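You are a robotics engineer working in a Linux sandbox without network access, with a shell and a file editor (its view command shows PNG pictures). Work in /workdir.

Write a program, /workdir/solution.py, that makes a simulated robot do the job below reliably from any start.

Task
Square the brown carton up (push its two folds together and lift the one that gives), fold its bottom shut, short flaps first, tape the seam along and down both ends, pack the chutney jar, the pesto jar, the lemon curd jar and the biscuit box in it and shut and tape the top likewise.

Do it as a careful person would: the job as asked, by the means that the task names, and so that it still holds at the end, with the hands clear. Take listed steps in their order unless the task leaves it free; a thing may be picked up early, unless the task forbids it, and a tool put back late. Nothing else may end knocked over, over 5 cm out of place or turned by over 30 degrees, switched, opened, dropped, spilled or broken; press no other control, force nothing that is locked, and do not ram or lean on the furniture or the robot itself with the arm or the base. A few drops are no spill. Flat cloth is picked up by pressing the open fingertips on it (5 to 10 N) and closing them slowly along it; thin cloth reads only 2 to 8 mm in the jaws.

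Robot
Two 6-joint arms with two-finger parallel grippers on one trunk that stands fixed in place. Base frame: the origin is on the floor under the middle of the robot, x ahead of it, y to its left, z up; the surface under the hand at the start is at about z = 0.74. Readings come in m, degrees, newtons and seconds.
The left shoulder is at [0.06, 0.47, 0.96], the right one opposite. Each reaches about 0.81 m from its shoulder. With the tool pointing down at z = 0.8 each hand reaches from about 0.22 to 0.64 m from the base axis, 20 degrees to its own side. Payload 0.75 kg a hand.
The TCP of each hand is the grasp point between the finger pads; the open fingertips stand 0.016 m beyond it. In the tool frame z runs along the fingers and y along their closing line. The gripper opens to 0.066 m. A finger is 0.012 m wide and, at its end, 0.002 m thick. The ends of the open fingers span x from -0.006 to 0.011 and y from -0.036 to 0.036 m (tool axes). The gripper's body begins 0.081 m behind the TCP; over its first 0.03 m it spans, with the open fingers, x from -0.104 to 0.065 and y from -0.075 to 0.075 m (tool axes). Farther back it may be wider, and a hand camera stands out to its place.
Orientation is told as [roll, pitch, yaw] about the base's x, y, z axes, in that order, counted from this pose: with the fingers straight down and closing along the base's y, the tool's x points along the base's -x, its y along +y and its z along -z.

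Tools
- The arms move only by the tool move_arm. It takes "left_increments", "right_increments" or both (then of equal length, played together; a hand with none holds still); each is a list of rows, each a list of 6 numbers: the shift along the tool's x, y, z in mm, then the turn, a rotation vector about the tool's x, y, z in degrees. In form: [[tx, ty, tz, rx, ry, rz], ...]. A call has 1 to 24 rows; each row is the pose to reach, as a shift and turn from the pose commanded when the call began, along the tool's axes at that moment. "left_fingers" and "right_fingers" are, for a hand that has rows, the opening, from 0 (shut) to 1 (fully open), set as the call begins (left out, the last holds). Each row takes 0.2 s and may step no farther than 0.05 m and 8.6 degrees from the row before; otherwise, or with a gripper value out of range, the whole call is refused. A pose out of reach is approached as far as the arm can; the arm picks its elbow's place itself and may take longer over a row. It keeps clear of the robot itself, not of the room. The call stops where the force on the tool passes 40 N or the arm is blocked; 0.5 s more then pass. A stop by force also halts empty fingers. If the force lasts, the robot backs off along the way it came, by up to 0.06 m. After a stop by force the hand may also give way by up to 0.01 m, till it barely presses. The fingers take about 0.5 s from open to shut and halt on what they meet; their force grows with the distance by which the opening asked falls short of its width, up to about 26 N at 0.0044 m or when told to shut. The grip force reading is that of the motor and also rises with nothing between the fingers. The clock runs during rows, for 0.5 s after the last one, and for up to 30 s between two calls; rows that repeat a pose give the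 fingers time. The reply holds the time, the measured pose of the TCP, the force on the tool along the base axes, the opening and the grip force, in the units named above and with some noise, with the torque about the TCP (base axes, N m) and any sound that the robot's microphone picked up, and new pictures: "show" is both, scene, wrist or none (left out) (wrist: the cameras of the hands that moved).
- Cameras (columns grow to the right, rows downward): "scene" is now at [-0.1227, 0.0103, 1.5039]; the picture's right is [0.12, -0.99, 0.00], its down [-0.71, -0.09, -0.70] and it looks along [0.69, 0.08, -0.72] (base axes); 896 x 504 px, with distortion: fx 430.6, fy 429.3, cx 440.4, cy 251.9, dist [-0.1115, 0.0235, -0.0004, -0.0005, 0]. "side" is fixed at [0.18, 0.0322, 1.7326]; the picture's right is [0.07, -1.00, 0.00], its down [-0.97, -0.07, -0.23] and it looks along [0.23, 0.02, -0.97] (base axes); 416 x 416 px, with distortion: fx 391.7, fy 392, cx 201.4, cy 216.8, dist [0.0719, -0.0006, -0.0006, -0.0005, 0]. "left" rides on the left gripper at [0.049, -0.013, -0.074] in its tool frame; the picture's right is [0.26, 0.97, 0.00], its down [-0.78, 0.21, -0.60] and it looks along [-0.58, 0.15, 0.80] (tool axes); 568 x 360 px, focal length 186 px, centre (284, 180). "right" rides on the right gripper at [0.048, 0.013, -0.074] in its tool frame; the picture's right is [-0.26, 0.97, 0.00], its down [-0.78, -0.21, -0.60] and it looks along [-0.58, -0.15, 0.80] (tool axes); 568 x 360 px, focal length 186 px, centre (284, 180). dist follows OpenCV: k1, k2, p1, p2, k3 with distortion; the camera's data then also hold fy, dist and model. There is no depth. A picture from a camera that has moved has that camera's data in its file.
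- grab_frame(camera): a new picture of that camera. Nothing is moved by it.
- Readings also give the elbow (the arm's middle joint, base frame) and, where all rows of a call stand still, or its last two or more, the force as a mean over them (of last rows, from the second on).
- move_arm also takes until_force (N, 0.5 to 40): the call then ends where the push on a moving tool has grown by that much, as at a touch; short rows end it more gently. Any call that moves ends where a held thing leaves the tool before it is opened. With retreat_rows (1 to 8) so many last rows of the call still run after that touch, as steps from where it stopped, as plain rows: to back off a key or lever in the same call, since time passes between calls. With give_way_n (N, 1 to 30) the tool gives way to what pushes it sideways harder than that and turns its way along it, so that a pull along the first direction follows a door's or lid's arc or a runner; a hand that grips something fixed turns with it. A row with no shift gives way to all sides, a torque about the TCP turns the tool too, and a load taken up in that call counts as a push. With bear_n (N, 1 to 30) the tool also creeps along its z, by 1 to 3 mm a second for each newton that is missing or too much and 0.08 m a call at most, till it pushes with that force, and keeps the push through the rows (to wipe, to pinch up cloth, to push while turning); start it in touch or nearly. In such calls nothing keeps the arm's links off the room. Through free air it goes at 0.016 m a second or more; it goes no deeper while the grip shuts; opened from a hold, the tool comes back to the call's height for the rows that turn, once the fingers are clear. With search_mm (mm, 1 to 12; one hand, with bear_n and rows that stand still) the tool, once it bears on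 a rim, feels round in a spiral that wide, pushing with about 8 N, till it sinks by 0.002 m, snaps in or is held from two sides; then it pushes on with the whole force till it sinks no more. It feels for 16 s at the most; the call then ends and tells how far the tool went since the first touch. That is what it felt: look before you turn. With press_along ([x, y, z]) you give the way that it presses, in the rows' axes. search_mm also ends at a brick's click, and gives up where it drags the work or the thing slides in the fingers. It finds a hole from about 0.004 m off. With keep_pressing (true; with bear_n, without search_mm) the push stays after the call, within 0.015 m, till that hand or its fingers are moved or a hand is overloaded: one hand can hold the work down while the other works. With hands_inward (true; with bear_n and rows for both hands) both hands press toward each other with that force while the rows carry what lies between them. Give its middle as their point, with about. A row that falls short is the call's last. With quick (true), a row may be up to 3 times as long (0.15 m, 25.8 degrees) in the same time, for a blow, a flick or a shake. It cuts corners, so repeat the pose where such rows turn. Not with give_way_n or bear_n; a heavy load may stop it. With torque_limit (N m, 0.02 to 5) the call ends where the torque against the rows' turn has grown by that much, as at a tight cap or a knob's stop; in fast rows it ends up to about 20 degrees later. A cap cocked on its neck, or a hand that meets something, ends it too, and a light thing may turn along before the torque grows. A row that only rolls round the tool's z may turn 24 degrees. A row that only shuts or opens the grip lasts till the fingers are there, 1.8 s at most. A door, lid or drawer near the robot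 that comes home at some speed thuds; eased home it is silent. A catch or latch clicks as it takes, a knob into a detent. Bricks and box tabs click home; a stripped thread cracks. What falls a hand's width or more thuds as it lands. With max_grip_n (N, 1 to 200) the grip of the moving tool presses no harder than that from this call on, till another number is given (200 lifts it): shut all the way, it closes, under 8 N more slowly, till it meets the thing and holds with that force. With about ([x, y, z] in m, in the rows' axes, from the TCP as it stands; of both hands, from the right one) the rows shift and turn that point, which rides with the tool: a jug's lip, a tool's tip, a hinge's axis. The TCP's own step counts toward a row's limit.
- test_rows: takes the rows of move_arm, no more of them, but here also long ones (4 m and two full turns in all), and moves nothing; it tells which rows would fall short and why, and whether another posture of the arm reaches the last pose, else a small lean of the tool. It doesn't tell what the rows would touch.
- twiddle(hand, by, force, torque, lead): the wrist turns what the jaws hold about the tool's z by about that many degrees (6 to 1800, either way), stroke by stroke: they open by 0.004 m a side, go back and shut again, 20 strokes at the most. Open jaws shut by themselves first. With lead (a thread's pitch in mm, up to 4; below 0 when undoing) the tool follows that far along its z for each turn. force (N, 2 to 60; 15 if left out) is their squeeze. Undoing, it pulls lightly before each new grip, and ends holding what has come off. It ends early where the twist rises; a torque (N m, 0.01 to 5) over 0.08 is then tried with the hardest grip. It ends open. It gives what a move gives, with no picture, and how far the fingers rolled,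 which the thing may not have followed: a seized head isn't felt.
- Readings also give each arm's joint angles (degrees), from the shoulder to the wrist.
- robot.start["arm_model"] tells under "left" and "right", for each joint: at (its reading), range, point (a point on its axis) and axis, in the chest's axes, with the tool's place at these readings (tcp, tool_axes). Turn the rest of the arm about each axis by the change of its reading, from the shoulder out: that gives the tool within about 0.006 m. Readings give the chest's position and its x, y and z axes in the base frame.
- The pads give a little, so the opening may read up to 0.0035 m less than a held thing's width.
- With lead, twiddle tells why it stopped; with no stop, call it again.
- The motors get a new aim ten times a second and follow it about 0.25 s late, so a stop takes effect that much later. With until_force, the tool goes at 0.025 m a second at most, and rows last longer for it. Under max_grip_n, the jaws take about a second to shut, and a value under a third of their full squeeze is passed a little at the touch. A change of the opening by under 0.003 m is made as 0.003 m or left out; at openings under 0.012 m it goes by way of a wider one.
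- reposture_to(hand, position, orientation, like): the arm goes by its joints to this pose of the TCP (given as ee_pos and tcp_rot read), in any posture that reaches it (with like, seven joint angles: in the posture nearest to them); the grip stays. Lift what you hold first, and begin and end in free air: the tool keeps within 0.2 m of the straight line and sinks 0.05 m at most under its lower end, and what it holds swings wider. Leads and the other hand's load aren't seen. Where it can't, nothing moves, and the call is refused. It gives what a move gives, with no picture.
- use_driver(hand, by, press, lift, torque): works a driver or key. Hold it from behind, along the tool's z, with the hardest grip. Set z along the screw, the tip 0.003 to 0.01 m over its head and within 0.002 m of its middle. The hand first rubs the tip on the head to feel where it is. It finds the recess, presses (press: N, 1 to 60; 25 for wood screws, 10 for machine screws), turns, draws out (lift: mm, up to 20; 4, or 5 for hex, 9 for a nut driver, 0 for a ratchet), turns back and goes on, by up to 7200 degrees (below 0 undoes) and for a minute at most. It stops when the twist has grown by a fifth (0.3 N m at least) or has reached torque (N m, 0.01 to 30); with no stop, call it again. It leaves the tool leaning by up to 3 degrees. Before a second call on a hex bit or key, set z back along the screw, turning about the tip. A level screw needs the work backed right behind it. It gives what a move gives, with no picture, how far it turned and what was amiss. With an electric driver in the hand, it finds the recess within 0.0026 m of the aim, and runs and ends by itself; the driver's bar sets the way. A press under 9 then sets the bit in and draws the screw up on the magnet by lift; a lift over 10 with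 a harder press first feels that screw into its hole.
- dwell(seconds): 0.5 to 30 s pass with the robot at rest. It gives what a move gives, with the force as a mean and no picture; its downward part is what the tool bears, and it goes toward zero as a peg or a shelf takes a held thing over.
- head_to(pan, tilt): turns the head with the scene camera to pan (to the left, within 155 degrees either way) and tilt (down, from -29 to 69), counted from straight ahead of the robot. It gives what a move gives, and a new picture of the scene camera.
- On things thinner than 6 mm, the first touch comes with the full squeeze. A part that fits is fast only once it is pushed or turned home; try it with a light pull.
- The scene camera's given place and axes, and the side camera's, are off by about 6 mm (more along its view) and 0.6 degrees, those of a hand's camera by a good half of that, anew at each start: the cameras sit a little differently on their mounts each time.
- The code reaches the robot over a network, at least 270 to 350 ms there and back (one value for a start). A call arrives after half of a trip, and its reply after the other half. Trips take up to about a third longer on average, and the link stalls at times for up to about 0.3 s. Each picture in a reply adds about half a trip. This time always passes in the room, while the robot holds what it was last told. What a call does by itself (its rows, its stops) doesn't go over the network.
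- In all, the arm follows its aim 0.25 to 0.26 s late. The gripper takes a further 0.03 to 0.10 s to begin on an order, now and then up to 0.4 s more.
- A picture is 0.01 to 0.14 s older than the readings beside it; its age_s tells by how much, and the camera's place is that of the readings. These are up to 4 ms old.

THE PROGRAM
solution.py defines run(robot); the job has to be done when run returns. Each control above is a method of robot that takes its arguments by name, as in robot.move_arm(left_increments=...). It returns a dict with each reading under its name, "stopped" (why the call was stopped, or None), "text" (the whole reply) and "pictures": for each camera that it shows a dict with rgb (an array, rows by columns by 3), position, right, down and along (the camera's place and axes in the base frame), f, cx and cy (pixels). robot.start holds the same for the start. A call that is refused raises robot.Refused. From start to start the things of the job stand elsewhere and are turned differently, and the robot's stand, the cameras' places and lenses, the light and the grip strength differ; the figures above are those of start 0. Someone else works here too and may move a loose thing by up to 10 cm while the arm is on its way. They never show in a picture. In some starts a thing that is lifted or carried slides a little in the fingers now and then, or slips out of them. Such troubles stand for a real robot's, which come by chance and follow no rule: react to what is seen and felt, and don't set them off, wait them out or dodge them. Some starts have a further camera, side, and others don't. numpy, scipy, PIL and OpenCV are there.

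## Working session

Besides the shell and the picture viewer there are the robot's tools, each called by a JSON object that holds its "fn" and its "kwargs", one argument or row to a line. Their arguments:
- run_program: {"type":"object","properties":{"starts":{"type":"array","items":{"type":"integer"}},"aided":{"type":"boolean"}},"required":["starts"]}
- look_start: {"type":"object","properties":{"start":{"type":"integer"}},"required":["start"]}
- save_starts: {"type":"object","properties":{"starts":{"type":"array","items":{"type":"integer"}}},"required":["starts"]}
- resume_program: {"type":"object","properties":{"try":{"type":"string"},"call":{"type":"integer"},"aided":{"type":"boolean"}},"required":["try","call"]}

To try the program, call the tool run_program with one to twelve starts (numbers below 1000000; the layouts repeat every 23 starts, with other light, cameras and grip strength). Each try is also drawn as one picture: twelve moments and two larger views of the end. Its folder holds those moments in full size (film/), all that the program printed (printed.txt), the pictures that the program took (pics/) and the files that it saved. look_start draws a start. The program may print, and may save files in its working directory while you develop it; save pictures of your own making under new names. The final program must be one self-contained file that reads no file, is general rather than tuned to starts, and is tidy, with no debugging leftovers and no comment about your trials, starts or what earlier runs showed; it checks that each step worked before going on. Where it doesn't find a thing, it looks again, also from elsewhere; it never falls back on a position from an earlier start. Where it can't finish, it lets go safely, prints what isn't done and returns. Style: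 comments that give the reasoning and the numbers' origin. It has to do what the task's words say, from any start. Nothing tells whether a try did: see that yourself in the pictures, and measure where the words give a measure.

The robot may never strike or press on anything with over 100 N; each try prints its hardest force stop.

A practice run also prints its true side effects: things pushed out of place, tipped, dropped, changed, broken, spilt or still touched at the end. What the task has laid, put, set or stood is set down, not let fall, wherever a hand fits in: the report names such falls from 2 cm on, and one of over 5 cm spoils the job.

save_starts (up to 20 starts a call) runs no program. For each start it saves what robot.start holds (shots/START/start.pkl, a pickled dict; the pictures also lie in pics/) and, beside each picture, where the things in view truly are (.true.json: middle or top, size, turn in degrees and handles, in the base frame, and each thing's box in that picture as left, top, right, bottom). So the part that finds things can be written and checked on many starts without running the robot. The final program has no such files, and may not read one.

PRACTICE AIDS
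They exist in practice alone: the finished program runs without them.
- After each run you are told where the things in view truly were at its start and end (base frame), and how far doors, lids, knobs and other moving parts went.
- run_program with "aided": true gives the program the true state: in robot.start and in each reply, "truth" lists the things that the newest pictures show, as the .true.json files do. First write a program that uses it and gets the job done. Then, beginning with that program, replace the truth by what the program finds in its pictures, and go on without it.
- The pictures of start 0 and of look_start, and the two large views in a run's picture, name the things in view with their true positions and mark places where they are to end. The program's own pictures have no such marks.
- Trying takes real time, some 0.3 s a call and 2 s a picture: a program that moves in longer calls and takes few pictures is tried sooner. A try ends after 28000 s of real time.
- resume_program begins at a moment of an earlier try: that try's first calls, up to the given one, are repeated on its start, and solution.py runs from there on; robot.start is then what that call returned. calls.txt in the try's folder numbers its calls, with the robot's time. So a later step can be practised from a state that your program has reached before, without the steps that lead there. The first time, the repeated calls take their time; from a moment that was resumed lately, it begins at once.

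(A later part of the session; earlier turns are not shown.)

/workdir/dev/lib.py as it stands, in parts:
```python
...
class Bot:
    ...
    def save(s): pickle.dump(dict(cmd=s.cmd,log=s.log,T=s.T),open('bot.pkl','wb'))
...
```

```bash
cd /workdir; cat src/g_turn.py src/h_pack.py; cat dev/hooks.py; cat TR L
```

```text
# ----------------------------------------------------------------------------
# Turning the carton upright and opening its top for the hand.
# ----------------------------------------------------------------------------
def turn_over(job):
    """Squeeze the long walls and turn the carton half round between the hands.

    The right hand's open fingertips stand square on their wall and grip it; the left one's shut, slanting tips
    slide on theirs and are only the pivot.
    """
    body = job.body
    left, right = body.arms
    level, lifted = TABLE + 0.103, TABLE + 0.172  # by its centre of gravity; high enough for its corners to swing
    landed = TABLE + FLAP + HEIGHT + BOARD - (level - TABLE)

    def hands(place, yaw, roll, height, gap=0.0):
        # The right hand begins and ends rolled by 45 degrees, and its wrist is raised a little, or it would
        # meet the table.  The left one leans far enough to clear the carton, but keeps its camera above the jars.
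        a, s = heading(yaw), heading(yaw + 90)
        middle, half = flat(place) + Z * height, WIDTH / 2 + BOARD + gap
        back = turn(s, -45 - roll) @ a
        return {right: tips_at(middle + s * half, tool_axes(-s - back * back[2] * 0.17, back)),
                left: tips_at(middle - s * half, leaning(s, np.interp(height, (level, lifted), (44, 58))))}

    def squeeze(yaw, force):
        return {left: heading(yaw + 90) * force, right: heading(yaw + 90) * -force}

    for _ in range(3):
        start = job.locate(TAPED).centre, bearing(job.carton.along) % 360
        body.travel(hands(*start, 0, 0.97, 0.05), fingers={left: 0, right: 1})
        body.place(hands(*start, 0, level, 0.02))
        if np.linalg.norm(job.locate(TAPED).centre - start[0]) < 0.006:
            break
        body.move(hands(*start, 0, 0.97, 0.05))
    body.move(hands(*start, 0, level), step=0.006)
    body.move({}, push=squeeze(start[1], 7), rest=2)
    body.move(hands(*start, 0, level + 0.028), step=0.01)
    end = job.free_place(0.08, 0.38, -0.07, 0.02), 170
    body.move(hands(*end, 0, lifted), push=squeeze(end[1], 7), step=0.01, swing=4)
    for roll in (45, 90, 135, 180):
        body.move(hands(*end, roll, lifted), step=0.01)
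    body.move(hands(*end, 180, landed + 0.02), step=0.01, swing=4)
    body.move(hands(*end, 180, landed), step=0.006)
    body.move(hands(*end, 180, landed + 0.002, 0.02), push=squeeze(end[1], 0), step=0.008)
    body.move(hands(*end, 180, 0.97, 0.05))
    body.travel({left: PARKED, right: PARKED})
    job.locate(STANDING, guess=standing(end[0], heading(end[1]), shut=True))


def spread_flaps(job):
    """Carry the carton by its long flaps to where it is packed, and bend all four flaps out by 55 degrees.

    They come back to about 27, which lets the hand in.  Opposite flaps are bent together, or the carton would rise.
    """
    body = job.body
    left, right = body.arms

    def long_hold(arm, carton, angle=None):
        side, tilt, offset = (LEFT, 10, 0.025) if arm is left else (RIGHT, -15, -0.01)
        return nip(carton, side, carton.upper[side] if angle is None else angle, carton.along, tilt, offset)

    def short_hold(arm, carton, angle=None):
        side, back, tilt, offset = (NEAR, -carton.side, 10, 0) if arm is left else (FAR, carton.side, 19, 0.01)
        return nip(carton, side, carton.upper[side] if angle is None else angle, back, tilt, offset)

    def bend(hold, stages):
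        body.move({arm: [hold(arm, *stage) for stage in stages] for arm in body.arms}, step=0.01, swing=4)

    carton = take_flaps(job, {arm: functools.partial(long_hold, arm) for arm in (right, left)})
    goal = standing(job.free_place(0.06, 0.34, -0.055, 0.015), ALONG, shut=True)
    raised = changes(height=0.008)
    bend(long_hold, [(carton.changed(raised), -10), (goal.changed(raised), -15), (goal, -35), (goal, -56), (goal, -28)])
    leave_flaps(body, left, right)
    body.move({arm: arm.shifted(Z * 0.03) for arm in body.arms})
    body.travel({left: PARKED})
    job.locate(STANDING, guess=goal.but(upper=(0, 0, -26, -26)))
    carton = take_flaps(job, {arm: functools.partial(short_hold, arm) for arm in (right, left)})
    bend(short_hold, [(carton, angle) for angle in (-15, -30, -42, -54, -40, -28)])
    leave_flaps(body, left, right)
    body.travel({left: PARKED, right: PARKED})
    job.locate(STANDING, guess=carton.but(upper=-26))


# ----------------------------------------------------------------------------
# Packing, by the left hand.
# ----------------------------------------------------------------------------
# Places in the carton: along and across from its middle, then the hand's heading from the seam's, its tilt and
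# its roll.  Found by a search for the widest gap (9 mm) between things, fingers, gripper and boards.
JAR_SLOTS = (-0.059, -0.015, -37, 12, -7), (-0.021, 0.034, -95, 21, -1), (0.059, 0.033, -93, 15, 9)
BISCUIT_SLOT = 0.022, -0.033, 1, -1, -9
DEPTH = 0.018  # of the fingertips below a thing's top


class Thing:
    """A jar, or with `way` for its long direction the biscuit box; `top` is the middle of its top."""

    def __init__(self, top, way=None):
        self.top, self.way = top, way
        self.jar = way is None
        self.width, self.height = JAR if self.jar else BISCUITS

    def posts(self):
        ends = [self.top] if self.jar else np.linspace(self.top - self.way * 0.025, self.top + self.way * 0.025, 3)
        return posts(ends, 0.027, self.top[2])


def things_in(job, view, around, half):
    """The things near `around` that are not in the carton."""
    found = [*map(Thing, find_jars(view, around, half)), *(Thing(*box) for box in find_biscuits(view, around, half))]
    return [thing for thing in found if (abs((thing.top - job.carton.centre) @ job.carton.axes)[:2] > (0.11, 0.085)).any()]


def sight_things(job):
    """The things still to pack, nearest to the left shoulder first."""
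    left, middle = job.body.left, job.tray.mean(0)
    things, packed = [], sum(thing.jar for thing in job.packed)
    for swing, back in ((0, 0.14), (25, 0.1), (-25, 0.1), (0, 0.05), (0, 0.2)):
        out = turn(Z, swing) @ unit(flat(middle - left.shoulder))
        job.body.travel({left: tips_at(flat(middle) - out * back + Z * 1.0, leaning(out, 10))}, fingers={left: 1})
        for thing in things_in(job, job.eyes.look("left"), middle, 0.27):
            things = [other for other in things if np.linalg.norm(other.top - thing.top) > 0.04] + [thing]
        if len(things) + len(job.packed) >= 4 and sum(thing.jar for thing in things) + packed == 3:
            break
    return sorted(things, key=lambda thing: np.linalg.norm(thing.top - left.shoulder))


def holding(top, out, tilt):
    return tips_at(top - Z * DEPTH, leaning(out, tilt))


def elbow_room(job, pose, others):
    obstacles = np.vstack([posts([], 0, 0), *(other.posts() for other in others)])
    return min(0.012, *(leeway(job.body.left, (pose[0] + Z * up, pose[1]), obstacles, job.carton) for up in (0, 0.03)))


def thing_grasp(job, thing, tilt, others):
    """How good the best way to take a thing is, and the hand's heading and tilt for it: as near to `tilt` as may be."""
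    out = bearing(thing.top - job.body.left.shoulder)
    yaws = range(-60, 61, 10) if thing.jar else [wrap(bearing(thing.way) - out, 180)]
    return max((elbow_room(job, holding(thing.top, heading(out + yaw), lean), others)
                - 0.0004 * abs(lean - tilt) - 0.00003 * abs(yaw - 10), out + yaw, lean)
               for yaw in yaws for lean in range(tilt - 6, 58, 3))


def take_thing(job, thing, tilt, others):
    """Look again from ever closer, and grip.  Returns the hand's heading and tilt."""
    body, left = job.body, job.body.left
    _, yaw, lean = thing_grasp(job, thing, tilt, others)
    for stand_off in (0.09, 0.05):
        point, axes = holding(thing.top, heading(yaw), lean)
        over = point + unit(Z - axes[:, 2]) * stand_off, axes
        body.travel({left: over}, fingers={left: 1})
        body.settle(left)
        seen = [other for other in things_in(job, job.eyes.look("left"), thing.top, 0.08)
                if other.jar == thing.jar and np.linalg.norm(other.top - thing.top) < 0.025]
        if not seen:
            raise Failed("a thing is no longer where it was")
        thing.top, thing.way = seen[0].top, seen[0].way
        if not thing.jar:
            yaw += wrap(bearing(thing.way) - yaw, 180)
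    body.move({left: holding(thing.top, heading(yaw), lean)}, step=0.012)
    body.grip({left: 0}, max_grip_n=200 if thing.jar else 12)  # a hard grip would dent the biscuit box
    check_hold(left, thing)
    return yaw, lean


def check_hold(arm, thing):
    if abs(arm.gap + 0.0015 - thing.width) > 0.004:
        raise Failed("the left hand has no proper hold of what it is to pack")


def bring_nearer(job, thing, yaw, lean, tilt, others):
    """A far thing is only reached with a slanting hand: stand it on the tray's emptied part to take it anew."""
    body, left = job.body, job.body.left
    obstacles = np.vstack([posts([], 0, 0), *(other.posts() for other in others)])

    def merit(top):
        return min(thing_grasp(job, Thing(top, thing.way), tilt, others)[0], distance(top[None] - Z, obstacles) - 0.035,
                   elbow_room(job, holding(top, heading(yaw), lean), others))

    top = max(flat(midline(job.tray, 0.12, 9)) + Z * thing.top[2], key=merit)
    body.move({left: [left.shifted(Z * 0.02), holding(top + Z * 0.02, heading(yaw), lean)]}, step=0.02)
    body.move({left: holding(top, heading(yaw), lean)}, step=0.008)
    body.grip({left: 1})
    body.move({left: left.shifted(unit(Z - left.goal[1][:, 2]) * 0.06)})
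    thing.top = top


def put_in(job, thing, slot):
    """Carry the held thing over the spread flaps and set it down in its place."""
    body, left = job.body, job.body.left
    along, across, yaw, tilt, roll = slot

    def hand(up):
        carton = squared(job.carton)
        lean = carton.axes @ turn(Z, yaw) @ turn(X, roll)
        floor = TABLE + 2 * BOARD + 0.001 + thing.width / 2 * abs(np.sin(np.radians(roll)))
        foot = flat(carton.centre) + carton.axes @ vec(along, across, floor + up)
        return tips_at(foot + lean @ Z * (thing.height - DEPTH), lean @ leaning(-X, tilt))

    middle = flat(job.carton.centre)
    near = unit(flat(left.shoulder - middle))
    body.move({left: [left.shifted(Z * 0.04), left.shifted(Z * 0.1 + unit(flat(left.shoulder - left.tips)) * 0.03)]}, step=0.015)
    check_hold(left, thing)
    body.move({left: [(middle + near * 0.22 + Z * 1.0, left.goal[1]), (middle + near * 0.08 + Z * 1.0, hand(0)[1])]}, step=0.02)
    middle = flat(job.locate(STANDING).centre)
    body.move({left: (middle * 0.3 + flat(hand(0)[0]) * 0.7 + Z * 0.95, hand(0)[1])}, step=0.015)
    body.place({left: hand(0.085)}, step=0.012)
    check_hold(left, thing)
    body.move({left: hand(0.012)}, step=0.01)
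    body.feel({left: -Z}, 0.024, lag=0.003)
    body.grip({left: min(1, (thing.width + 0.009) / 0.066)})
    job.packed.append(thing)
    body.move({left: [left.shifted(Z * 0.02 - left.goal[1][:, 2] * 0.02), ((middle + flat(hand(0)[0])) / 2 + Z * 0.94, hand(0)[1]),
                      (middle + near * 0.08 + Z * 0.97, hand(0)[1])]}, step=0.012)
    body.move({left: (middle + near * 0.18 + Z * 1.02, hand(0)[1])})


def pack_next(job):
    things = sight_things(job)
    if not things:
        raise Failed("not all things to pack are to be seen")
    thing, *others = things
    slot = JAR_SLOTS[sum(other.jar for other in job.packed)] if thing.jar else BISCUIT_SLOT
    yaw, lean = take_thing(job, thing, slot[3], others)
    if lean > slot[3] + 6:
        bring_nearer(job, thing, yaw, lean, slot[3], others)
        take_thing(job, thing, slot[3], others)
    put_in(job, thing, slot)


def pack(job):
    while len(job.packed) < 4:
        pack_next(job)
    job.body.travel({job.body.left: PARKED})

# ======================= development hooks =======================
import builtins,pickle,os,glob,sys,traceback,time as _time
np.set_printoptions(precision=4, suppress=True, linewidth=200)
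_log=open('log.txt','a') if os.path.exists('.link') else None
def log(*a):
    builtins.print(*a,file=_log,flush=True) if _log else builtins.print(*a)
A=vec
def ii(v,k=1): return '('+' '.join('%.0f'%(x*k) for x in v)+')'
def true_carton(T,top=False):
    g=lambda n:T.get('brown carton '+n)
    c=T['brown carton']; new=c.get('at',0)
    fresh=lambda n:g(n) is not None and g(n).get('at',0)>=new-3
    w=[n for n in('left wall','back wall','right wall') if fresh(n)] or ['left wall']
    up=unit(A(*g(w[0])['axis'])); corner=g(w[0])['now']; corner=180-corner if w[0]=='back wall' else corner
    for n,sg in(('back bottom',1),('front top',1),('back top',-1),('front bottom',-1)):
        if fresh(n+' flap'): a=A(*g(n+' flap')['axis'])*sg; break
    else: a=heading(c['yaw'])
    a=unit(a-(a@up)*up); ax=np.column_stack([a,np.cross(up,a),up])
    ang=lambda e:[(g(n+' '+e+' flap') or {}).get('now',0) for n in('right','left','back','front')]
    C=Carton(np.zeros(3),ax,corner,ang('bottom'),ang('top')); C.centre=A(*c['centre'])-C.wall(LEFT)[0]
    if top or (top is None and up[2]<-.5):
        C=Carton(C.centre,ax*(-1,1,-1),180-corner,C.lower[[1,0,2,3]],C.upper[[1,0,2,3]])
    return C
def cstr(C): return '%s yaw %.0f tilt %.0f c%.0f u%s'%(ii(C.centre,1000),bearing(C.along),np.degrees(np.arccos(min(1,abs(C.up[2])))),C.corner,ii(C.upper))+(' l'+ii(C.lower) if np.abs(C.lower).max()>4 and np.abs(C.lower-90).max()>4 else '')
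_Body=Body
class Body(_Body):
    def __init__(s,robot):
        _Body.__init__(s,robot); s.n=0; s.T={}; s.time=0; s.note(robot.start)
    def note(s,r):
        for t in r.get('truth') or []: s.T[t['name']]=dict(t,at=s.n)
        s.time=r.get('time_s',s.time)
        if r.get('stopped'): log('STOPPED',s.n,r['stopped'][:110],where())
        ex=[l for l in r['text'].split('\n') if l and not l.startswith(('left_','right_','chest','head pan','time_s','taken','left joints allow','right joints allow','stops so far','stopped in'))]
        if ex: log('  [%d]'%s.n,' | '.join(ex)[:200])
    def call(s,name,**k):
        r=_Body.call(s,name,**k); s.n+=1; s.note(r)
        if name=='move_arm': _trace.write('%d %s %s\n'%(s.n,where(),' '.join('%s%s lag%s F%s g%.1f q5 %.0f'%(a.name[0],ii(a.pose[0]+a.pose[1]@a.nose,1000),ii(a.lag,1000),ii(a.force),a.gap*1000,a.joints[4]) for a in s.arms if a.name+'_increments' in k))); _trace.flush()
        if name=='move_arm' and s.T and where().split(':')[0] in WATCH:
            w=where(); s.call('grab_frame',camera='scene'); o='      T '+cstr(true_carton(s.T,None)).replace('tilt 0 ','').split(' l(')[0] if 'brown carton' in s.T else ''
            if s.right.nose[0]>.05: o+=gun_truth(s)
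            _trace.write(o+'\n')
        return r
WATCH=()
def gun_truth(b):
    t=b.T.get('red tape gun'); R=b.right
    if not t or t['at']<b.n-1 or not t.get('handles'): return ' gun?'
    c=A(*t['centre']); h=A(*t['handles'][0]); Gm=R.pose[1]@GUN_AXES
    d0=Gm@unit(A(.093,.018,0)); d=unit(c-h); ax=np.cross(d0,d); Gt=turn(ax,np.degrees(np.arcsin(np.linalg.norm(ax))))@Gm
    r=c+Gt@A(.141,-.0505,0); C=true_carton(b.T,None); F=squared(C).axes; top=C.centre+Z*(HEIGHT/2+BOARD/2)
    r0=R.pose[0]+R.pose[1]@ROLLER; rg=R.goal[0]+R.goal[1]@ROLLER; phi=lambda G:np.degrees(np.arctan2(-G[2,0],-G[:,0]@F[:,0]))
    if not hasattr(b,'shift'): b.shift=b.job.carton.centre-C.centre
    r0=r0-b.shift; rg=rg-b.shift; dt=R.pose[1].T@d
    return ' | roller%s read%s goal%s phi %.0f %.0f %.0f tool%s seat %.1f %.1f'%(ii((r-top)@F,1000),ii((r0-top)@F,1000),ii((rg-top)@F,1000),phi(Gt),phi(Gm),phi(R.goal[1]@GUN_AXES),ii((r-r0)@R.pose[1]@GUN_AXES,1000),np.degrees(np.arctan2(dt[2],dt[0])),np.degrees(np.arcsin(dt[1])))
_trace=open('trace.txt' if _log else os.devnull,'a')
def where():
    f=sys._getframe(2)
    while f and f.f_code.co_name in('call','send','move','place','settle','grip','travel','feel','note','locate','look','fit','reposture','peek','roll','bend','slide'): f=f.f_back
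    return '%s:%d'%(f.f_code.co_name,f.f_lineno) if f else ''
_Eyes=Eyes
class Eyes(_Eyes):
    def look(s,camera='scene'):
        v=_Eyes.look(s,camera); v.n=s.body.n; return v
    def fit(s,carton,doubt,views,*a,**k):
        before=pickle.dumps((carton.__dict__,doubt,[(v.n,v.camera,v.joints) for v in views],s.errors,a,k))
        r=_Eyes.fit(s,carton,doubt,views,*a,**k); s.shares=r[1]; s.fits=getattr(s,'fits',0)+1
        with open('fits.pkl' if _log else os.devnull,'ab') as f: pickle.dump((s.body.n,before,s.body.T),f)
        return r
_Job=Job
class Job(_Job):
    def __init__(s,robot):
        _Job.__init__(s,robot); s.hist={}; s.body.job=s
    def locate(s,*a,**k):
        s.eyes.fits=0
        try: C=_Job.locate(s,*a,**k)
        except Failed: s.compare(None); raise
        s.body.__dict__.pop('shift',0); s.compare(C); return C
    def compare(s,C):
        b=s.body; o='#%d %s sh%s%s'%(b.n,where(),ii(s.eyes.shares,100),' x%d'%s.eyes.fits if s.eyes.fits>1 else '')
        if 'brown carton' in b.T:
            t=true_carton(b.T,None); o+=' T '+cstr(t)
            if C: o+=' | d%s r%s c%.0f u%s'%(ii(C.centre-t.centre,1000),ii(rotvec(C.axes@t.axes.T)),C.corner-t.corner,ii(C.upper-t.upper))
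        elif C: o+=' E '+cstr(C)
        log(o)
    def peek(s,tag=''):
        """the truth alone"""
        b=s.body
        if b.T: b.call('grab_frame',camera='scene')
        if 'brown carton' in b.T: log('#%d %s %s T %s'%(b.n,where(),tag,cstr(true_carton(b.T,None))))
    def mark(s,tag):
        b=s.body; own={k:(v.__dict__ if isinstance(v,_Carton) else v) for k,v in s.__dict__.items() if k not in('body','eyes','hist')}
        s.hist[tag]=pickle.dumps(dict(n=b.n,T=b.T,own=own,errors=s.eyes.errors,left=b.left.__dict__,right=b.right.__dict__))
        if _log: pickle.dump(s.hist,open('hist.pkl','wb'))
        log('== %s call %d t %.0f'%(tag,b.n,b.time))
    def restore(s,run,tag):
        b=s.body; s.hist=pickle.load(open(glob.glob('/workdir/runs/%s/hist.pkl'%run)[0],'rb')); st=pickle.loads(s.hist[tag])
        b.n=st['n']; b.T=st['T']; s.eyes.errors=st['errors']; s.__dict__.update(st['own'])
        if s.carton: s.carton=Carton(*[s.carton[k] for k in('centre','axes','corner','upper','lower')])
        for a in b.arms: a.__dict__.update(st[a.name])
_Carton=Carton
def dev(robot,steps,resume=None):
    """resume=(run, name of the step to begin with)"""
    job=Job(robot); names=[s.__name__ for s in steps]; names=[n+"'"*names[:i].count(n) for i,n in enumerate(names)]
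    if resume: job.restore(*resume)
    try:
        for name,step in list(zip(names,steps))[names.index(resume[1]) if resume else 0:]:
            job.mark(name); step(job)
        job.mark('end'); job.peek('end')
    except Exception as e:
        log('FAILED',job.body.n,repr(e),*['%s:%d'%(f.name,f.lineno) for f in traceback.extract_tb(e.__traceback__)[1:]]); job.peek('failed')
    job.body.call('head_to',pan=150,tilt=-25)
    return job
#!/bin/bash
# TR run from to : trace lines joined with their truth
awk -v a=$2 -v b=$3 '/^[0-9]/{on=($1>=a&&$1<=b); if(on) printf "\n%s",$0; next} on{sub(/^ +/," "); printf "%s",$0} END{print ""}' /workdir/runs/$1/trace.txt | sed -E "s/ q5 [-0-9]+//g; s/ g(0\.[0-9]|6[56]\.[0-9])//g; ${SED:-}" | cut -c1-${W:-230}
#!/bin/bash
# L [run-prefix] [grep pattern]
r=${1:-$(ls /workdir/runs | sort | tail -1 | cut -c1-3)}
for d in /workdir/runs/$r*/; do echo "---- $(basename $d)"; grep -E -- "${2:-.}" $d/log.txt | tail -${N:-200} | cut -c1-${W:-190}; done; date +%H:%M
```

```bash
cd /workdir; sed -n '/== turn_over/,$p' runs/101_start0/log.txt | cut -c1-220; ls runs/101_start0 runs/101_start0/pics | tail -30; cat dev/pic.py
```

```text
== turn_over call 393 t 609
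#394 turn_over:1647 sh(91) T (347 -89 866) yaw 153 tilt 0 c88 u(90 90 90 90) | d(8 1 -4) r(0 0 1) c0 u(0 -9 -0 0)
#403 turn_over:1650 sh(92) T (347 -89 866) yaw 153 tilt 0 c88 u(90 90 90 90) | d(8 1 -4) r(0 0 1) c0 u(0 -9 -0 -0)
#434 turn_over:1665 sh(98) T (382 -74 792) yaw 170 tilt 0 c93 u(-1 1 0 1) | d(5 2 -0) r(0 -0 1) c0 u(1 0 1 -0)
== spread_flaps call 434 t 669
#437 take_flaps:1339 sh(99) T (382 -74 792) yaw 170 tilt 0 c93 u(-1 1 0 1) | d(5 2 -1) r(0 0 0) c1 u(1 1 1 -0)
#448 spread_flaps:1694 sh(99) T (334 -57 792) yaw 158 tilt 0 c93 u(-1 1 -22 -22) | d(5 1 -1) r(-0 0 1) c-0 u(1 1 0 -0)
#451 take_flaps:1339 sh(98) T (334 -57 792) yaw 158 tilt 0 c93 u(-1 1 -22 -22) | d(5 1 -1) r(-0 0 1) c-1 u(1 1 0 0)
#461 spread_flaps:1699 sh(98) T (336 -57 792) yaw 158 tilt 0 c93 u(-22 -22 -22 -22) | d(6 0 -2) r(-0 0 1) c-0 u(-0 0 -0 -0)
== pack call 461 t 729
FAILED 474 Failed('a thing is no longer where it was') pack:1852 pack_next:1843 take_thing:1775
#475 dev:1963 failed T (336 -57 792) yaw 158 tilt 0 c93 u(-22 -22 -22 -22)
455_scene.json
455_scene.png
457_scene.json
457_scene.png
458_scene.json
458_scene.png
461_scene.json
461_scene.png
472_scene.json
472_scene.png
475_scene.json
475_scene.png
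485_scene.json
485_scene.png
487_left.json
487_left.png
489_left.json
489_left.png
491_left.json
491_left.png
493_left.json
493_left.png
495_left.json
495_left.png
498_left.json
498_left.png
499_scene.json
499_scene.png
500_scene.json
500_scene.png
"""pic.py RUN:call[:cam] ... -> v/m.png ; env CROP, SC, COLS. Picture of that call (log numbering)."""
import sys,glob,os,re,json
from PIL import Image,ImageDraw
crop=tuple(map(int,os.environ.get('CROP','280,130,620,400').split(','))); sc=float(os.environ.get('SC',1.5)); cols=int(os.environ.get('COLS',3))
ims=[]
for a in sys.argv[1:]:
    run,ns=a.split(':'); d='/workdir/runs/'+run
    calls=[l for l in open(d+'/calls.txt') if re.match(r'\s*\d+',l)]
    ns_=[int(l.split()[0]) for l in calls if 'grab_frame' in l or 'head_to' in l]
    fs=[f for f in sorted(glob.glob(d+'/pics/*.png'),key=lambda f:int(os.path.basename(f).split('_')[0])) if not os.path.basename(f).startswith('000')]
    pics=list(zip(ns_[::-1],fs[::-1]))
    for n in map(int,ns.split(',')):
        t,f=min(pics,key=lambda p:abs(p[0]-n-.4))
        im=Image.open(f).convert('RGB'); k=sc
        if 'scene' in f: im=im.crop(crop)
        else: k=sc*(crop[2]-crop[0])/im.width
        im=im.resize((int(im.width*k),int(im.height*k)),Image.LANCZOS); ImageDraw.Draw(im).text((3,3),'%s #%d %s'%(run,n,os.path.basename(f)[:-4]),fill=(0,0,255)); ims.append(im)
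w=max(i.width for i in ims);h=max(i.height for i in ims)
W=Image.new('RGB',(w*min(cols,len(ims)),h*((len(ims)+cols-1)//cols)))
for k,i in enumerate(ims): W.paste(i,(k%cols*w,k//cols*h))
W.save('/workdir/v/m.png'); print(W.size)
```

```bash
cd /workdir; python3 - <<'E'
from PIL import Image
fs=['487','489','491','493','495','498']
ims=[Image.open(f'runs/101_start0/pics/{f}_left.png').convert('RGB') for f in fs]
W=Image.new('RGB',(568*3,720))
for k,i in enumerate(ims): W.paste(i,(k%3*568,k//3*360))
W.save('v/m.png')
E
tail -12 runs/101_start0/trace.txt | cut -c1-200; ls runs/101_start0; tail -20 runs/101_start0/calls.txt | cut -c1-150
```

```text
456 spread_flaps:1696 l(229 -14 869) lag(1 -0 -1) F(1 3 -4) g2.5 q5 37 r(446 -109 865) lag(-1 1 4) F(11 5 -2) g2.5 q5 79
457 spread_flaps:1696 l(231 -14 871) lag(-1 -1 -3) F(-1 8 0) g2.5 q5 38 r(445 -109 865) lag(1 1 2) F(11 5 -3) g2.5 q5 75
458 leave_flaps:1350 l(231 -14 871) lag(-1 -0 -3) F(-1 5 0) g46.6 q5 39 r(445 -109 865) lag(2 1 2) F(8 3 -2) g46.6 q5 75
459 leave_flaps:1351 l(207 4 921) lag(0 1 -0) F(1 -8 -2) g46.6 q5 45 r(466 -135 918) lag(-2 0 0) F(1 0 -4) g46.6 q5 84
460 spread_flaps:1698 l(299 269 1065) lag(0 1 1) F(1 -2 -4) g46.6 q5 93 r(298 -270 1065) lag(0 0 1) F(5 4 2) g46.6 q5 93
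462 sight_things:1737 l(427 277 999) lag(1 0 1) F(-6 3 -1) g65.5 q5 72
464 sight_things:1737 l(451 217 1000) lag(1 0 -0) F(-7 6 -4) g65.5 q5 78
466 sight_things:1737 l(492 292 1001) lag(-1 -0 -1) F(-6 2 -2) g65.5 q5 78
468 sight_things:1737 l(506 236 1000) lag(1 0 0) F(-9 4 -3) g65.5 q5 80
470 sight_things:1737 l(374 305 998) lag(1 1 2) F(7 -3 2) g65.5 q5 69
472 take_thing:1770 l(417 408 885) lag(2 1 -1) F(0 -0 4) g65.5 q5 46
473 take_thing:1771 l(419 408 884) lag(-0 0 1) F(0 -1 2) g65.5 q5 45
calls.txt
film
film.png
fits.pkl
hist.pkl
log.txt
pics
printed.txt
solution.py
trace.txt
457 721.5 s move_arm
458 723.5 s move_arm
459 724.8 s move_arm
460 728.9 s move_arm
461 729.2 s grab_frame
462 731.5 s move_arm
463 731.9 s grab_frame
464 734.5 s move_arm
465 734.8 s grab_frame
466 738.6 s move_arm
467 738.9 s grab_frame
468 741.5 s move_arm
469 741.8 s grab_frame
470 745.2 s move_arm
471 745.5 s grab_frame
472 748.7 s move_arm
473 749.7 s move_arm
474 750.3 s grab_frame
475 750.8 s grab_frame
476 754.1 s head_to
```

View /workdir/v/m.png

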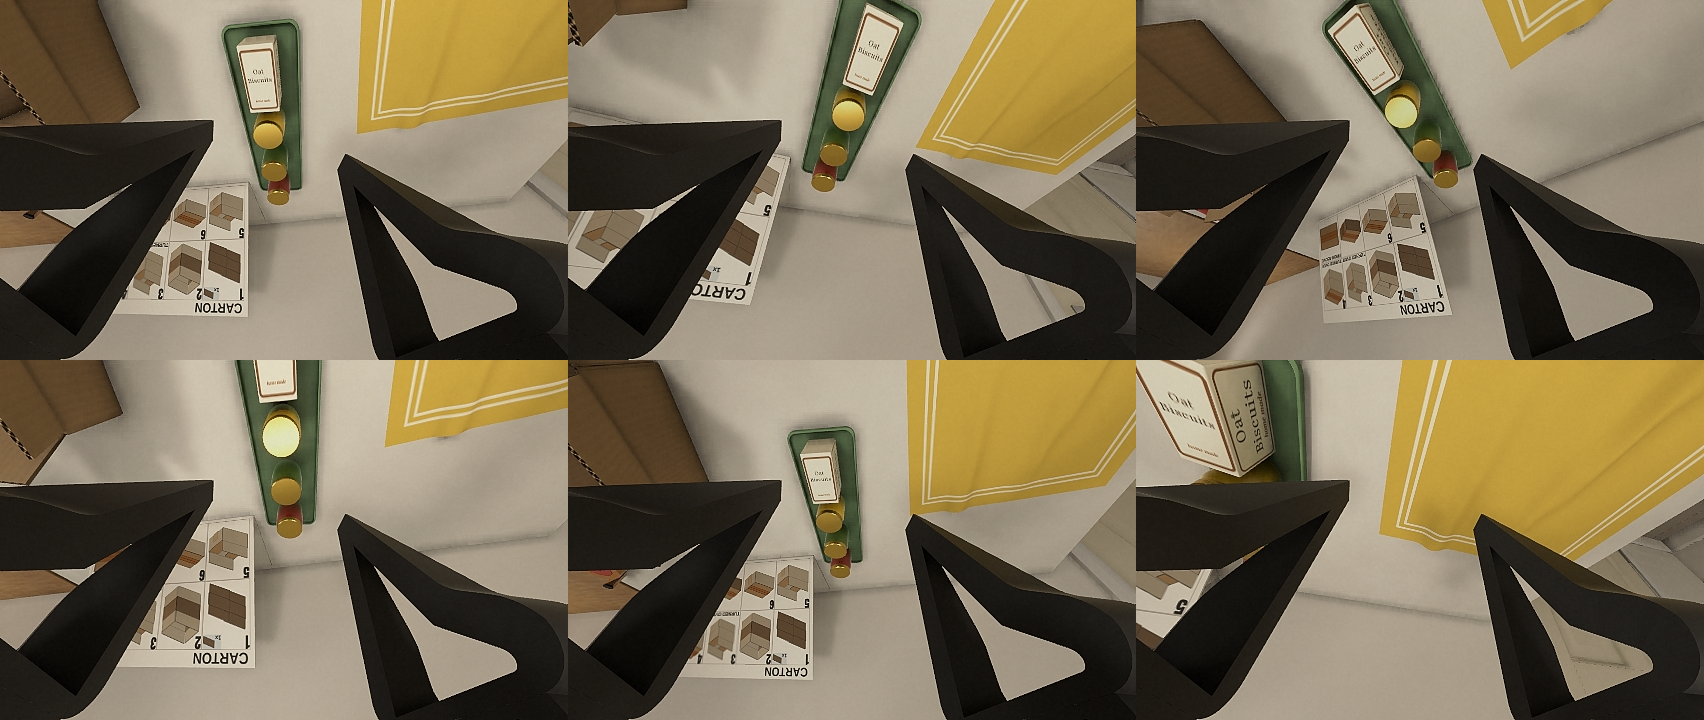

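```bash
cd /workdir; cat dev/fit.py | head -40; ls dev; cat runs/101_start0/pics/487_left.json | head -c 600
```

```text
"""fit.py RUN index[,index] : replay logged fits"""
exec(open('/workdir/dev/dry.py').read())
import json
_v=open('/workdir/dev/vis.py').read(); exec(_v[_v.index('def loadpic'):_v.index('def true_carton')]); exec(_v[_v.index('def draw'):_v.index('def campose')])
def fits(run):
    d=glob.glob('/workdir/runs/'+run+'*')[0]; f=open(d+'/fits.pkl','rb'); o=[]
    while 1:
        try: o.append(pickle.load(f))
        except EOFError: return d,o
def load(run,k=None,n=None):
    d,F=fits(run); n,b,T=F[k] if n is None else [f for f in F if f[0]==n][0]; c,doubt,vs,errors,a,kw=pickle.loads(b)
    grabs=[int(l.split()[0]) for l in open(d+'/calls.txt') if 'grab' in l or 'head_to' in l]; pics=[p for p in sorted(glob.glob(d+'/pics/*.png')) if not os.path.basename(p).startswith('000')]
    E=_Eyes(None); E.errors=errors; views=[]
    for m,cam,q in vs:
        arm=Arm(cam) if cam!='scene' else None
        if arm: arm.told_joints=q
        off=int(open(d+'/calls.txt').readline().split()[0])
        v=View(loadpic(pics[grabs.index(m)]),cam,arm); v.pose=v.corrected(errors[cam]); views.append(v)
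    return E,Carton(*[c[x] for x in('centre','axes','corner','upper','lower')]),doubt,views,a,kw,T
if __name__=='__main__':
    ims=[]
    for spec in sys.argv[1:]:
        run,k=spec.split(':'); E,C,doubt,views,a,kw,T=load(run,n=int(k[1:])) if k[0]=='#' else load(run,int(k))
        R,sh=E.fit(C,doubt,views,*a,**kw); print(spec,'guess',cstr(C),'\n  fit',cstr(R),sh,'\n  true',cstr(true_carton(T,None)) if 'brown carton' in T else '')
        ims+=[draw(v,R,2,(250,120,700,440)) if v.camera=='scene' else cv2.resize(draw(v,R,2),None,fx=.79,fy=.79) for v in views[:int(os.environ.get('V',1))]]
    sheet(ims,2)
an1.py
an10.py
an11.py
an12.py
an13.py
an14.py
an15.py
an16.py
an17.py
an18.py
an19.py
an2.py
an20.py
an21.py
an22.py
an23.py
an3.py
an4.py
an5.py
an6.py
an7.py
an8.py
an9.py
cal.py
cam.py
dry.py
e1.py
e10.py
e11.py
e12.py
e13.py
e14.py
e15.py
e2.py
e3.py
e4.py
e5.py
e6.py
e7.py
e8.py
e9.py
fit.py
gun0.py
hooks.py
lay.py
lib.py
mont.py
p1.py
p1r.py
p2.py
p3.py
p4.py
pack.py
pic.py
plan.py
q1.py
q2.py
q3.py
q4.py
q5.py
q6.py
q7.py
q8.py
q9.py
r1.py
r2.py
r3.py
r4.py
r5.py
r6.py
r7.py
r8.py
s1.py
t.py
t1.py
t2.py
t3.py
vis.py
x.py
zone.py
{"position": [0.3636, 0.2869, 1.0788], "right": [0.1863, 0.981, -0.0549], "down": [0.6827, -0.0892, 0.7253], "along": [0.7066, -0.1726, -0.6863], "f": 186.2, "cx": 284.0, "cy": 180.0, "age_s": 0.043}
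```

```bash
cd /workdir; cat dev/dry.py | head -70; sed -n '/def loadpic/,/def true_carton/p' dev/vis.py; sed -n '/def draw/,/def campose/p' dev/vis.py; cat dev/t1.py
```

```text
"""dry.py LAYOUT step,step,... : play steps offline with perfect tracking and perfect guesses"""
import glob,os,sys
for f in sorted(glob.glob('/workdir/src/*.py')): exec(compile(open(f).read(),f,'exec'))
exec(open('/workdir/dev/hooks.py').read())
from scipy.spatial import cKDTree
np.set_printoptions(precision=3,suppress=True,linewidth=200)
def jp(q): return ' '.join('%4.0f'%x for x in q) if q is not None else 'none'
def _box(x,y,z,d=.012):
    g=[np.linspace(a,b,int(abs(b-a)/d)+2) for a,b in(x,y,z)]; P=np.stack(np.meshgrid(*g,indexing='ij'),-1).reshape(-1,3)
    return P[np.any([np.isclose(P[:,i],e) for i,r in enumerate((x,y,z)) for e in r],0)]
def handpts(arm): return np.vstack([_box((-.023,.023),(-.075,.075),(-.111,-.081)),_box((-.104,-.04),(-.022,.022),(-.13,-.085)),_box((.037,.065),(.013*arm.sign-.013,.013*arm.sign+.013),(-.088,-.06)),_box((-.035,.035),(-.035,.035),(-.22,-.111))])
def fingerpts(g):
    P=[]
    for z in np.linspace(.016,-.081,12):
        t=(.016-z)/.075; w=.002+.03*min(t*1.2,1); x=.006+.014*min(t,1)
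        P+=[(i,sg*(g/2+j),z) for sg in(1,-1) for i in(-x,0,x) for j in np.linspace(0,w,4)]
    return np.array(P)
def gunpts():
    P=[(e,n,z) for e in np.linspace(-.153,-.033,12) for n in(-.03,-.006) for z in(-.012,.012)]
    P+=[(.04+.051*np.cos(t),.0115+.051*np.sin(t),z) for t in np.linspace(0,6.28,24) for z in(-.025,0,.025)]
    return (np.array(P)-(.141,-.0505,0))@GUN_AXES.T+ROLLER
def boxd(P,B):
    m,ax,h=B; d=np.abs(np.einsum('bij,nbj->nbi',ax,P[:,None]-m))-h
    return (np.linalg.norm(np.maximum(d,0),axis=2)+np.minimum(d.max(2),0)).min()
VERBOSE=False
class FakeBody(_Body):
    def __init__(s,job):
        s.job=job; s.left,s.right=s.arms=Arm('left'),Arm('right'); s.T={}; s.heard=[]; s.n=0; s.time=0; s.tr={a:[] for a in s.arms}; s.open={a:.066 for a in s.arms}; s.HP={a:handpts(a) for a in s.arms}
        for a in s.arms:
            a.joints=a.told_joints=PARKED; a.told=a.pose=a.chain(a.joints)[2]; a.gap=.0035; a.force=np.zeros(3); a.take_stock()
            def aim(pose,fade=True,a=a,f=Arm.aim):
                q0=a.goal_joints; r=f(a,pose,fade); s.tr[a].append((a.goal_joints,np.abs(a.goal_joints-q0).max())); return r
            a.aim=aim
    def reposture(s,a,q): a.joints=a.told_joints=q; a.told=a.pose=a.chain(q)[2]; a.take_stock()
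    def send(s,rows,fingers=None,**o):
        for a,f in (fingers or {}).items(): s.open[a]=.066*f; a.gap=.022 if 'gun' in where() else getattr(s,'width',.0035) if f==0 else .066*f
        n=max(len(s.tr[a]) for a in s.arms); cl={a:{} for a in s.arms}; hh=9; s.time+=n*.2+1; s.n+=1; j=s.job; ob=j.obstacles() if where().split(':')[0] not in('take_thing','put_in','bring_nearer') else np.vstack([posts([],0,0)]+[t.posts() for t in sorted([t for t in j.things if t not in j.packed],key=lambda t:np.linalg.norm(t.top-s.left.shoulder))[1:]]); B=j.carton.boards()
        for i in range(n):
            PP=[]
            for a in s.arms:
                p,R=a.chain(s.tr[a][min(i,len(s.tr[a])-1)][0] if s.tr[a] else a.goal_joints)[2]
                P=p+s.HP[a]@R.T; gun=a.nose[0]>.05
                if gun: P=np.vstack([P,p+gunpts()@R.T])
                PP.append(np.vstack([P,p+fingerpts(s.open[a])@R.T]))
                if s.tr[a]:
                    for k,v in dict(box=boxd(P[::2],B),plat=np.maximum(P[:,0]-.2,P[:,2]-.825).min(),obst=distance(P[::2],ob),table=P[:,2].min()-.74).items(): cl[a][k]=min(v,cl[a].get(k,9))
            hh=min(hh,cKDTree(PP[0]).query(PP[1])[0].min())
        for a in rows:
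            a.pose=a.goal; a.joints=a.told_joints=a.goal_joints; a.sent=rows[a][-1]; t=s.tr[a]; s.tr[a]=[]
            if not t: continue
            w=min(room(q) for q,_ in t),min(abs(q[4]) for q,_ in t),max(d for _,d in t),min(np.hypot(*(a.chain(q)[1]-a.shoulder)[:2]) for q,_ in t)
            bad=w[0]<6 or w[1]<20 or w[2]>17 or w[3]<.135 or hh<.012 or min(cl[a].values())<.008
            if (bad or VERBOSE) and len(t)>1: print(where(),a.name[0],jp(a.joints),ii(a.tips,1000),'room %.0f q5 %.0f step %.0f rad %.2f'%w,'hh %.3f'%hh if hh<.03 else '',*['%s %.3f'%kv for kv in cl[a].items() if kv[1]<.02])
    def call(s,*a,**k): return dict(text='',stopped=None)
    def feel(s,ways,reach,*a,**k): s.move({a:a.shifted(w*reach*.4) for a,w in ways.items()}); return list(ways)
class FakeJob(_Job):
    def __init__(s,layout):
        s.body=FakeBody(s); s.eyes=type('E',(),dict(look=lambda *a:None))(); globals()['find_gun']=lambda *a:s.gun
        s.edge,s.tray,s.gun,fl,s.sq=pickle.load(open('/workdir/v/layouts.pkl','rb'))[layout]; s.carton=lying(*fl); s.packed=[]
        import json; T={}
        for f in glob.glob('/workdir/shots/%d/pics/*.true.json'%layout):
            d=json.load(open(f)); T.update({t['name']:t for t in d['things']})
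        s.things=[Thing(flat(t['centre'])+Z*t['foot_top_z'][1],None if 'jar' in n else heading(t['yaw']+90)) for n,t in T.items() if 'jar' in n or 'biscuit' in n]
        globals()['things_in']=lambda job,v,around,half:[t for t in s.things if t not in s.packed and np.abs(t.top-around)[:2].max()<half]
        globals()['check_hold']=lambda *a:None
    def locate(s,doubt,*hands,guess=None,**k): s.carton=guess or s.carton; return s.carton
    def survey(s): pass
    def seek_gun(s): pass
    def peek(s,*a): pass
    def mark(s,*a): pass
def loadpic(f):
    c=json.load(open(f[:-4]+'.json')); c['rgb']=cv2.imread(f)[:,:,::-1].copy(); return c
def true_carton(T,top=False):
def draw(v,C,scale=2,crop=None,reach=6):
    im=cv2.resize(v.rgb.clip(0,255).astype(np.uint8),None,fx=scale,fy=scale,interpolation=cv2.INTER_CUBIC)
    w,l,px,n=v.outline(C.boards())
    if len(w):
        d,c,_=v.edges(px,n,reach)
        for p,nn,dd,cc in zip(px,n,d,c):
            q=tuple(((p+.5)*scale).astype(int).tolist()); cv2.circle(im,q,1,(0,0,255) if cc>.3 else (255,0,0),-1)
            if cc>.3 and abs(dd)>1: cv2.line(im,q,tuple(((p+nn*dd+.5)*scale).astype(int).tolist()),(0,255,0))
    if crop: im=im[crop[1]*scale:crop[3]*scale,crop[0]*scale:crop[2]*scale]
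    return im
def sheet(ims,cols=3,f='/workdir/v/m.png'):
    h=max(i.shape[0] for i in ims); w=max(i.shape[1] for i in ims); W=np.zeros((h*((len(ims)+cols-1)//cols),w*cols,3),np.uint8)
    for k,i in enumerate(ims): W[k//cols*h:k//cols*h+i.shape[0],k%cols*w:k%cols*w+i.shape[1]]=i
    cv2.imwrite(f,W[:,:,::-1])
def campose(v,C,sig=(.02,8),reaches=(36,30,20,12,8,5,4,3,3)):
exec(open('/workdir/dev/dry.py').read())
for l in map(int,sys.argv[2:]):
    print('######',l); j=FakeJob(l); w=sys.argv[1]
    if 'q' in w: play(j,open_tube,square_up)
    j.carton=standing(j.free_place(0.08, 0.355, -0.07, 0.03),ALONG)
    if 'b' in w: play(j,loosen_short_flaps,fold_flaps,tape_seam)
    j.carton=j.carton.but(upper=90)
    if 'f' in w: play(j,turn_over,spread_flaps)
    j.carton=standing(j.free_place(0.06, 0.34, -0.055, 0.015),ALONG,True).but(upper=-26)
    if 'p' in w: play(j,pack)
    if 't' in w: play(j,fold_flaps,tape_seam)
```

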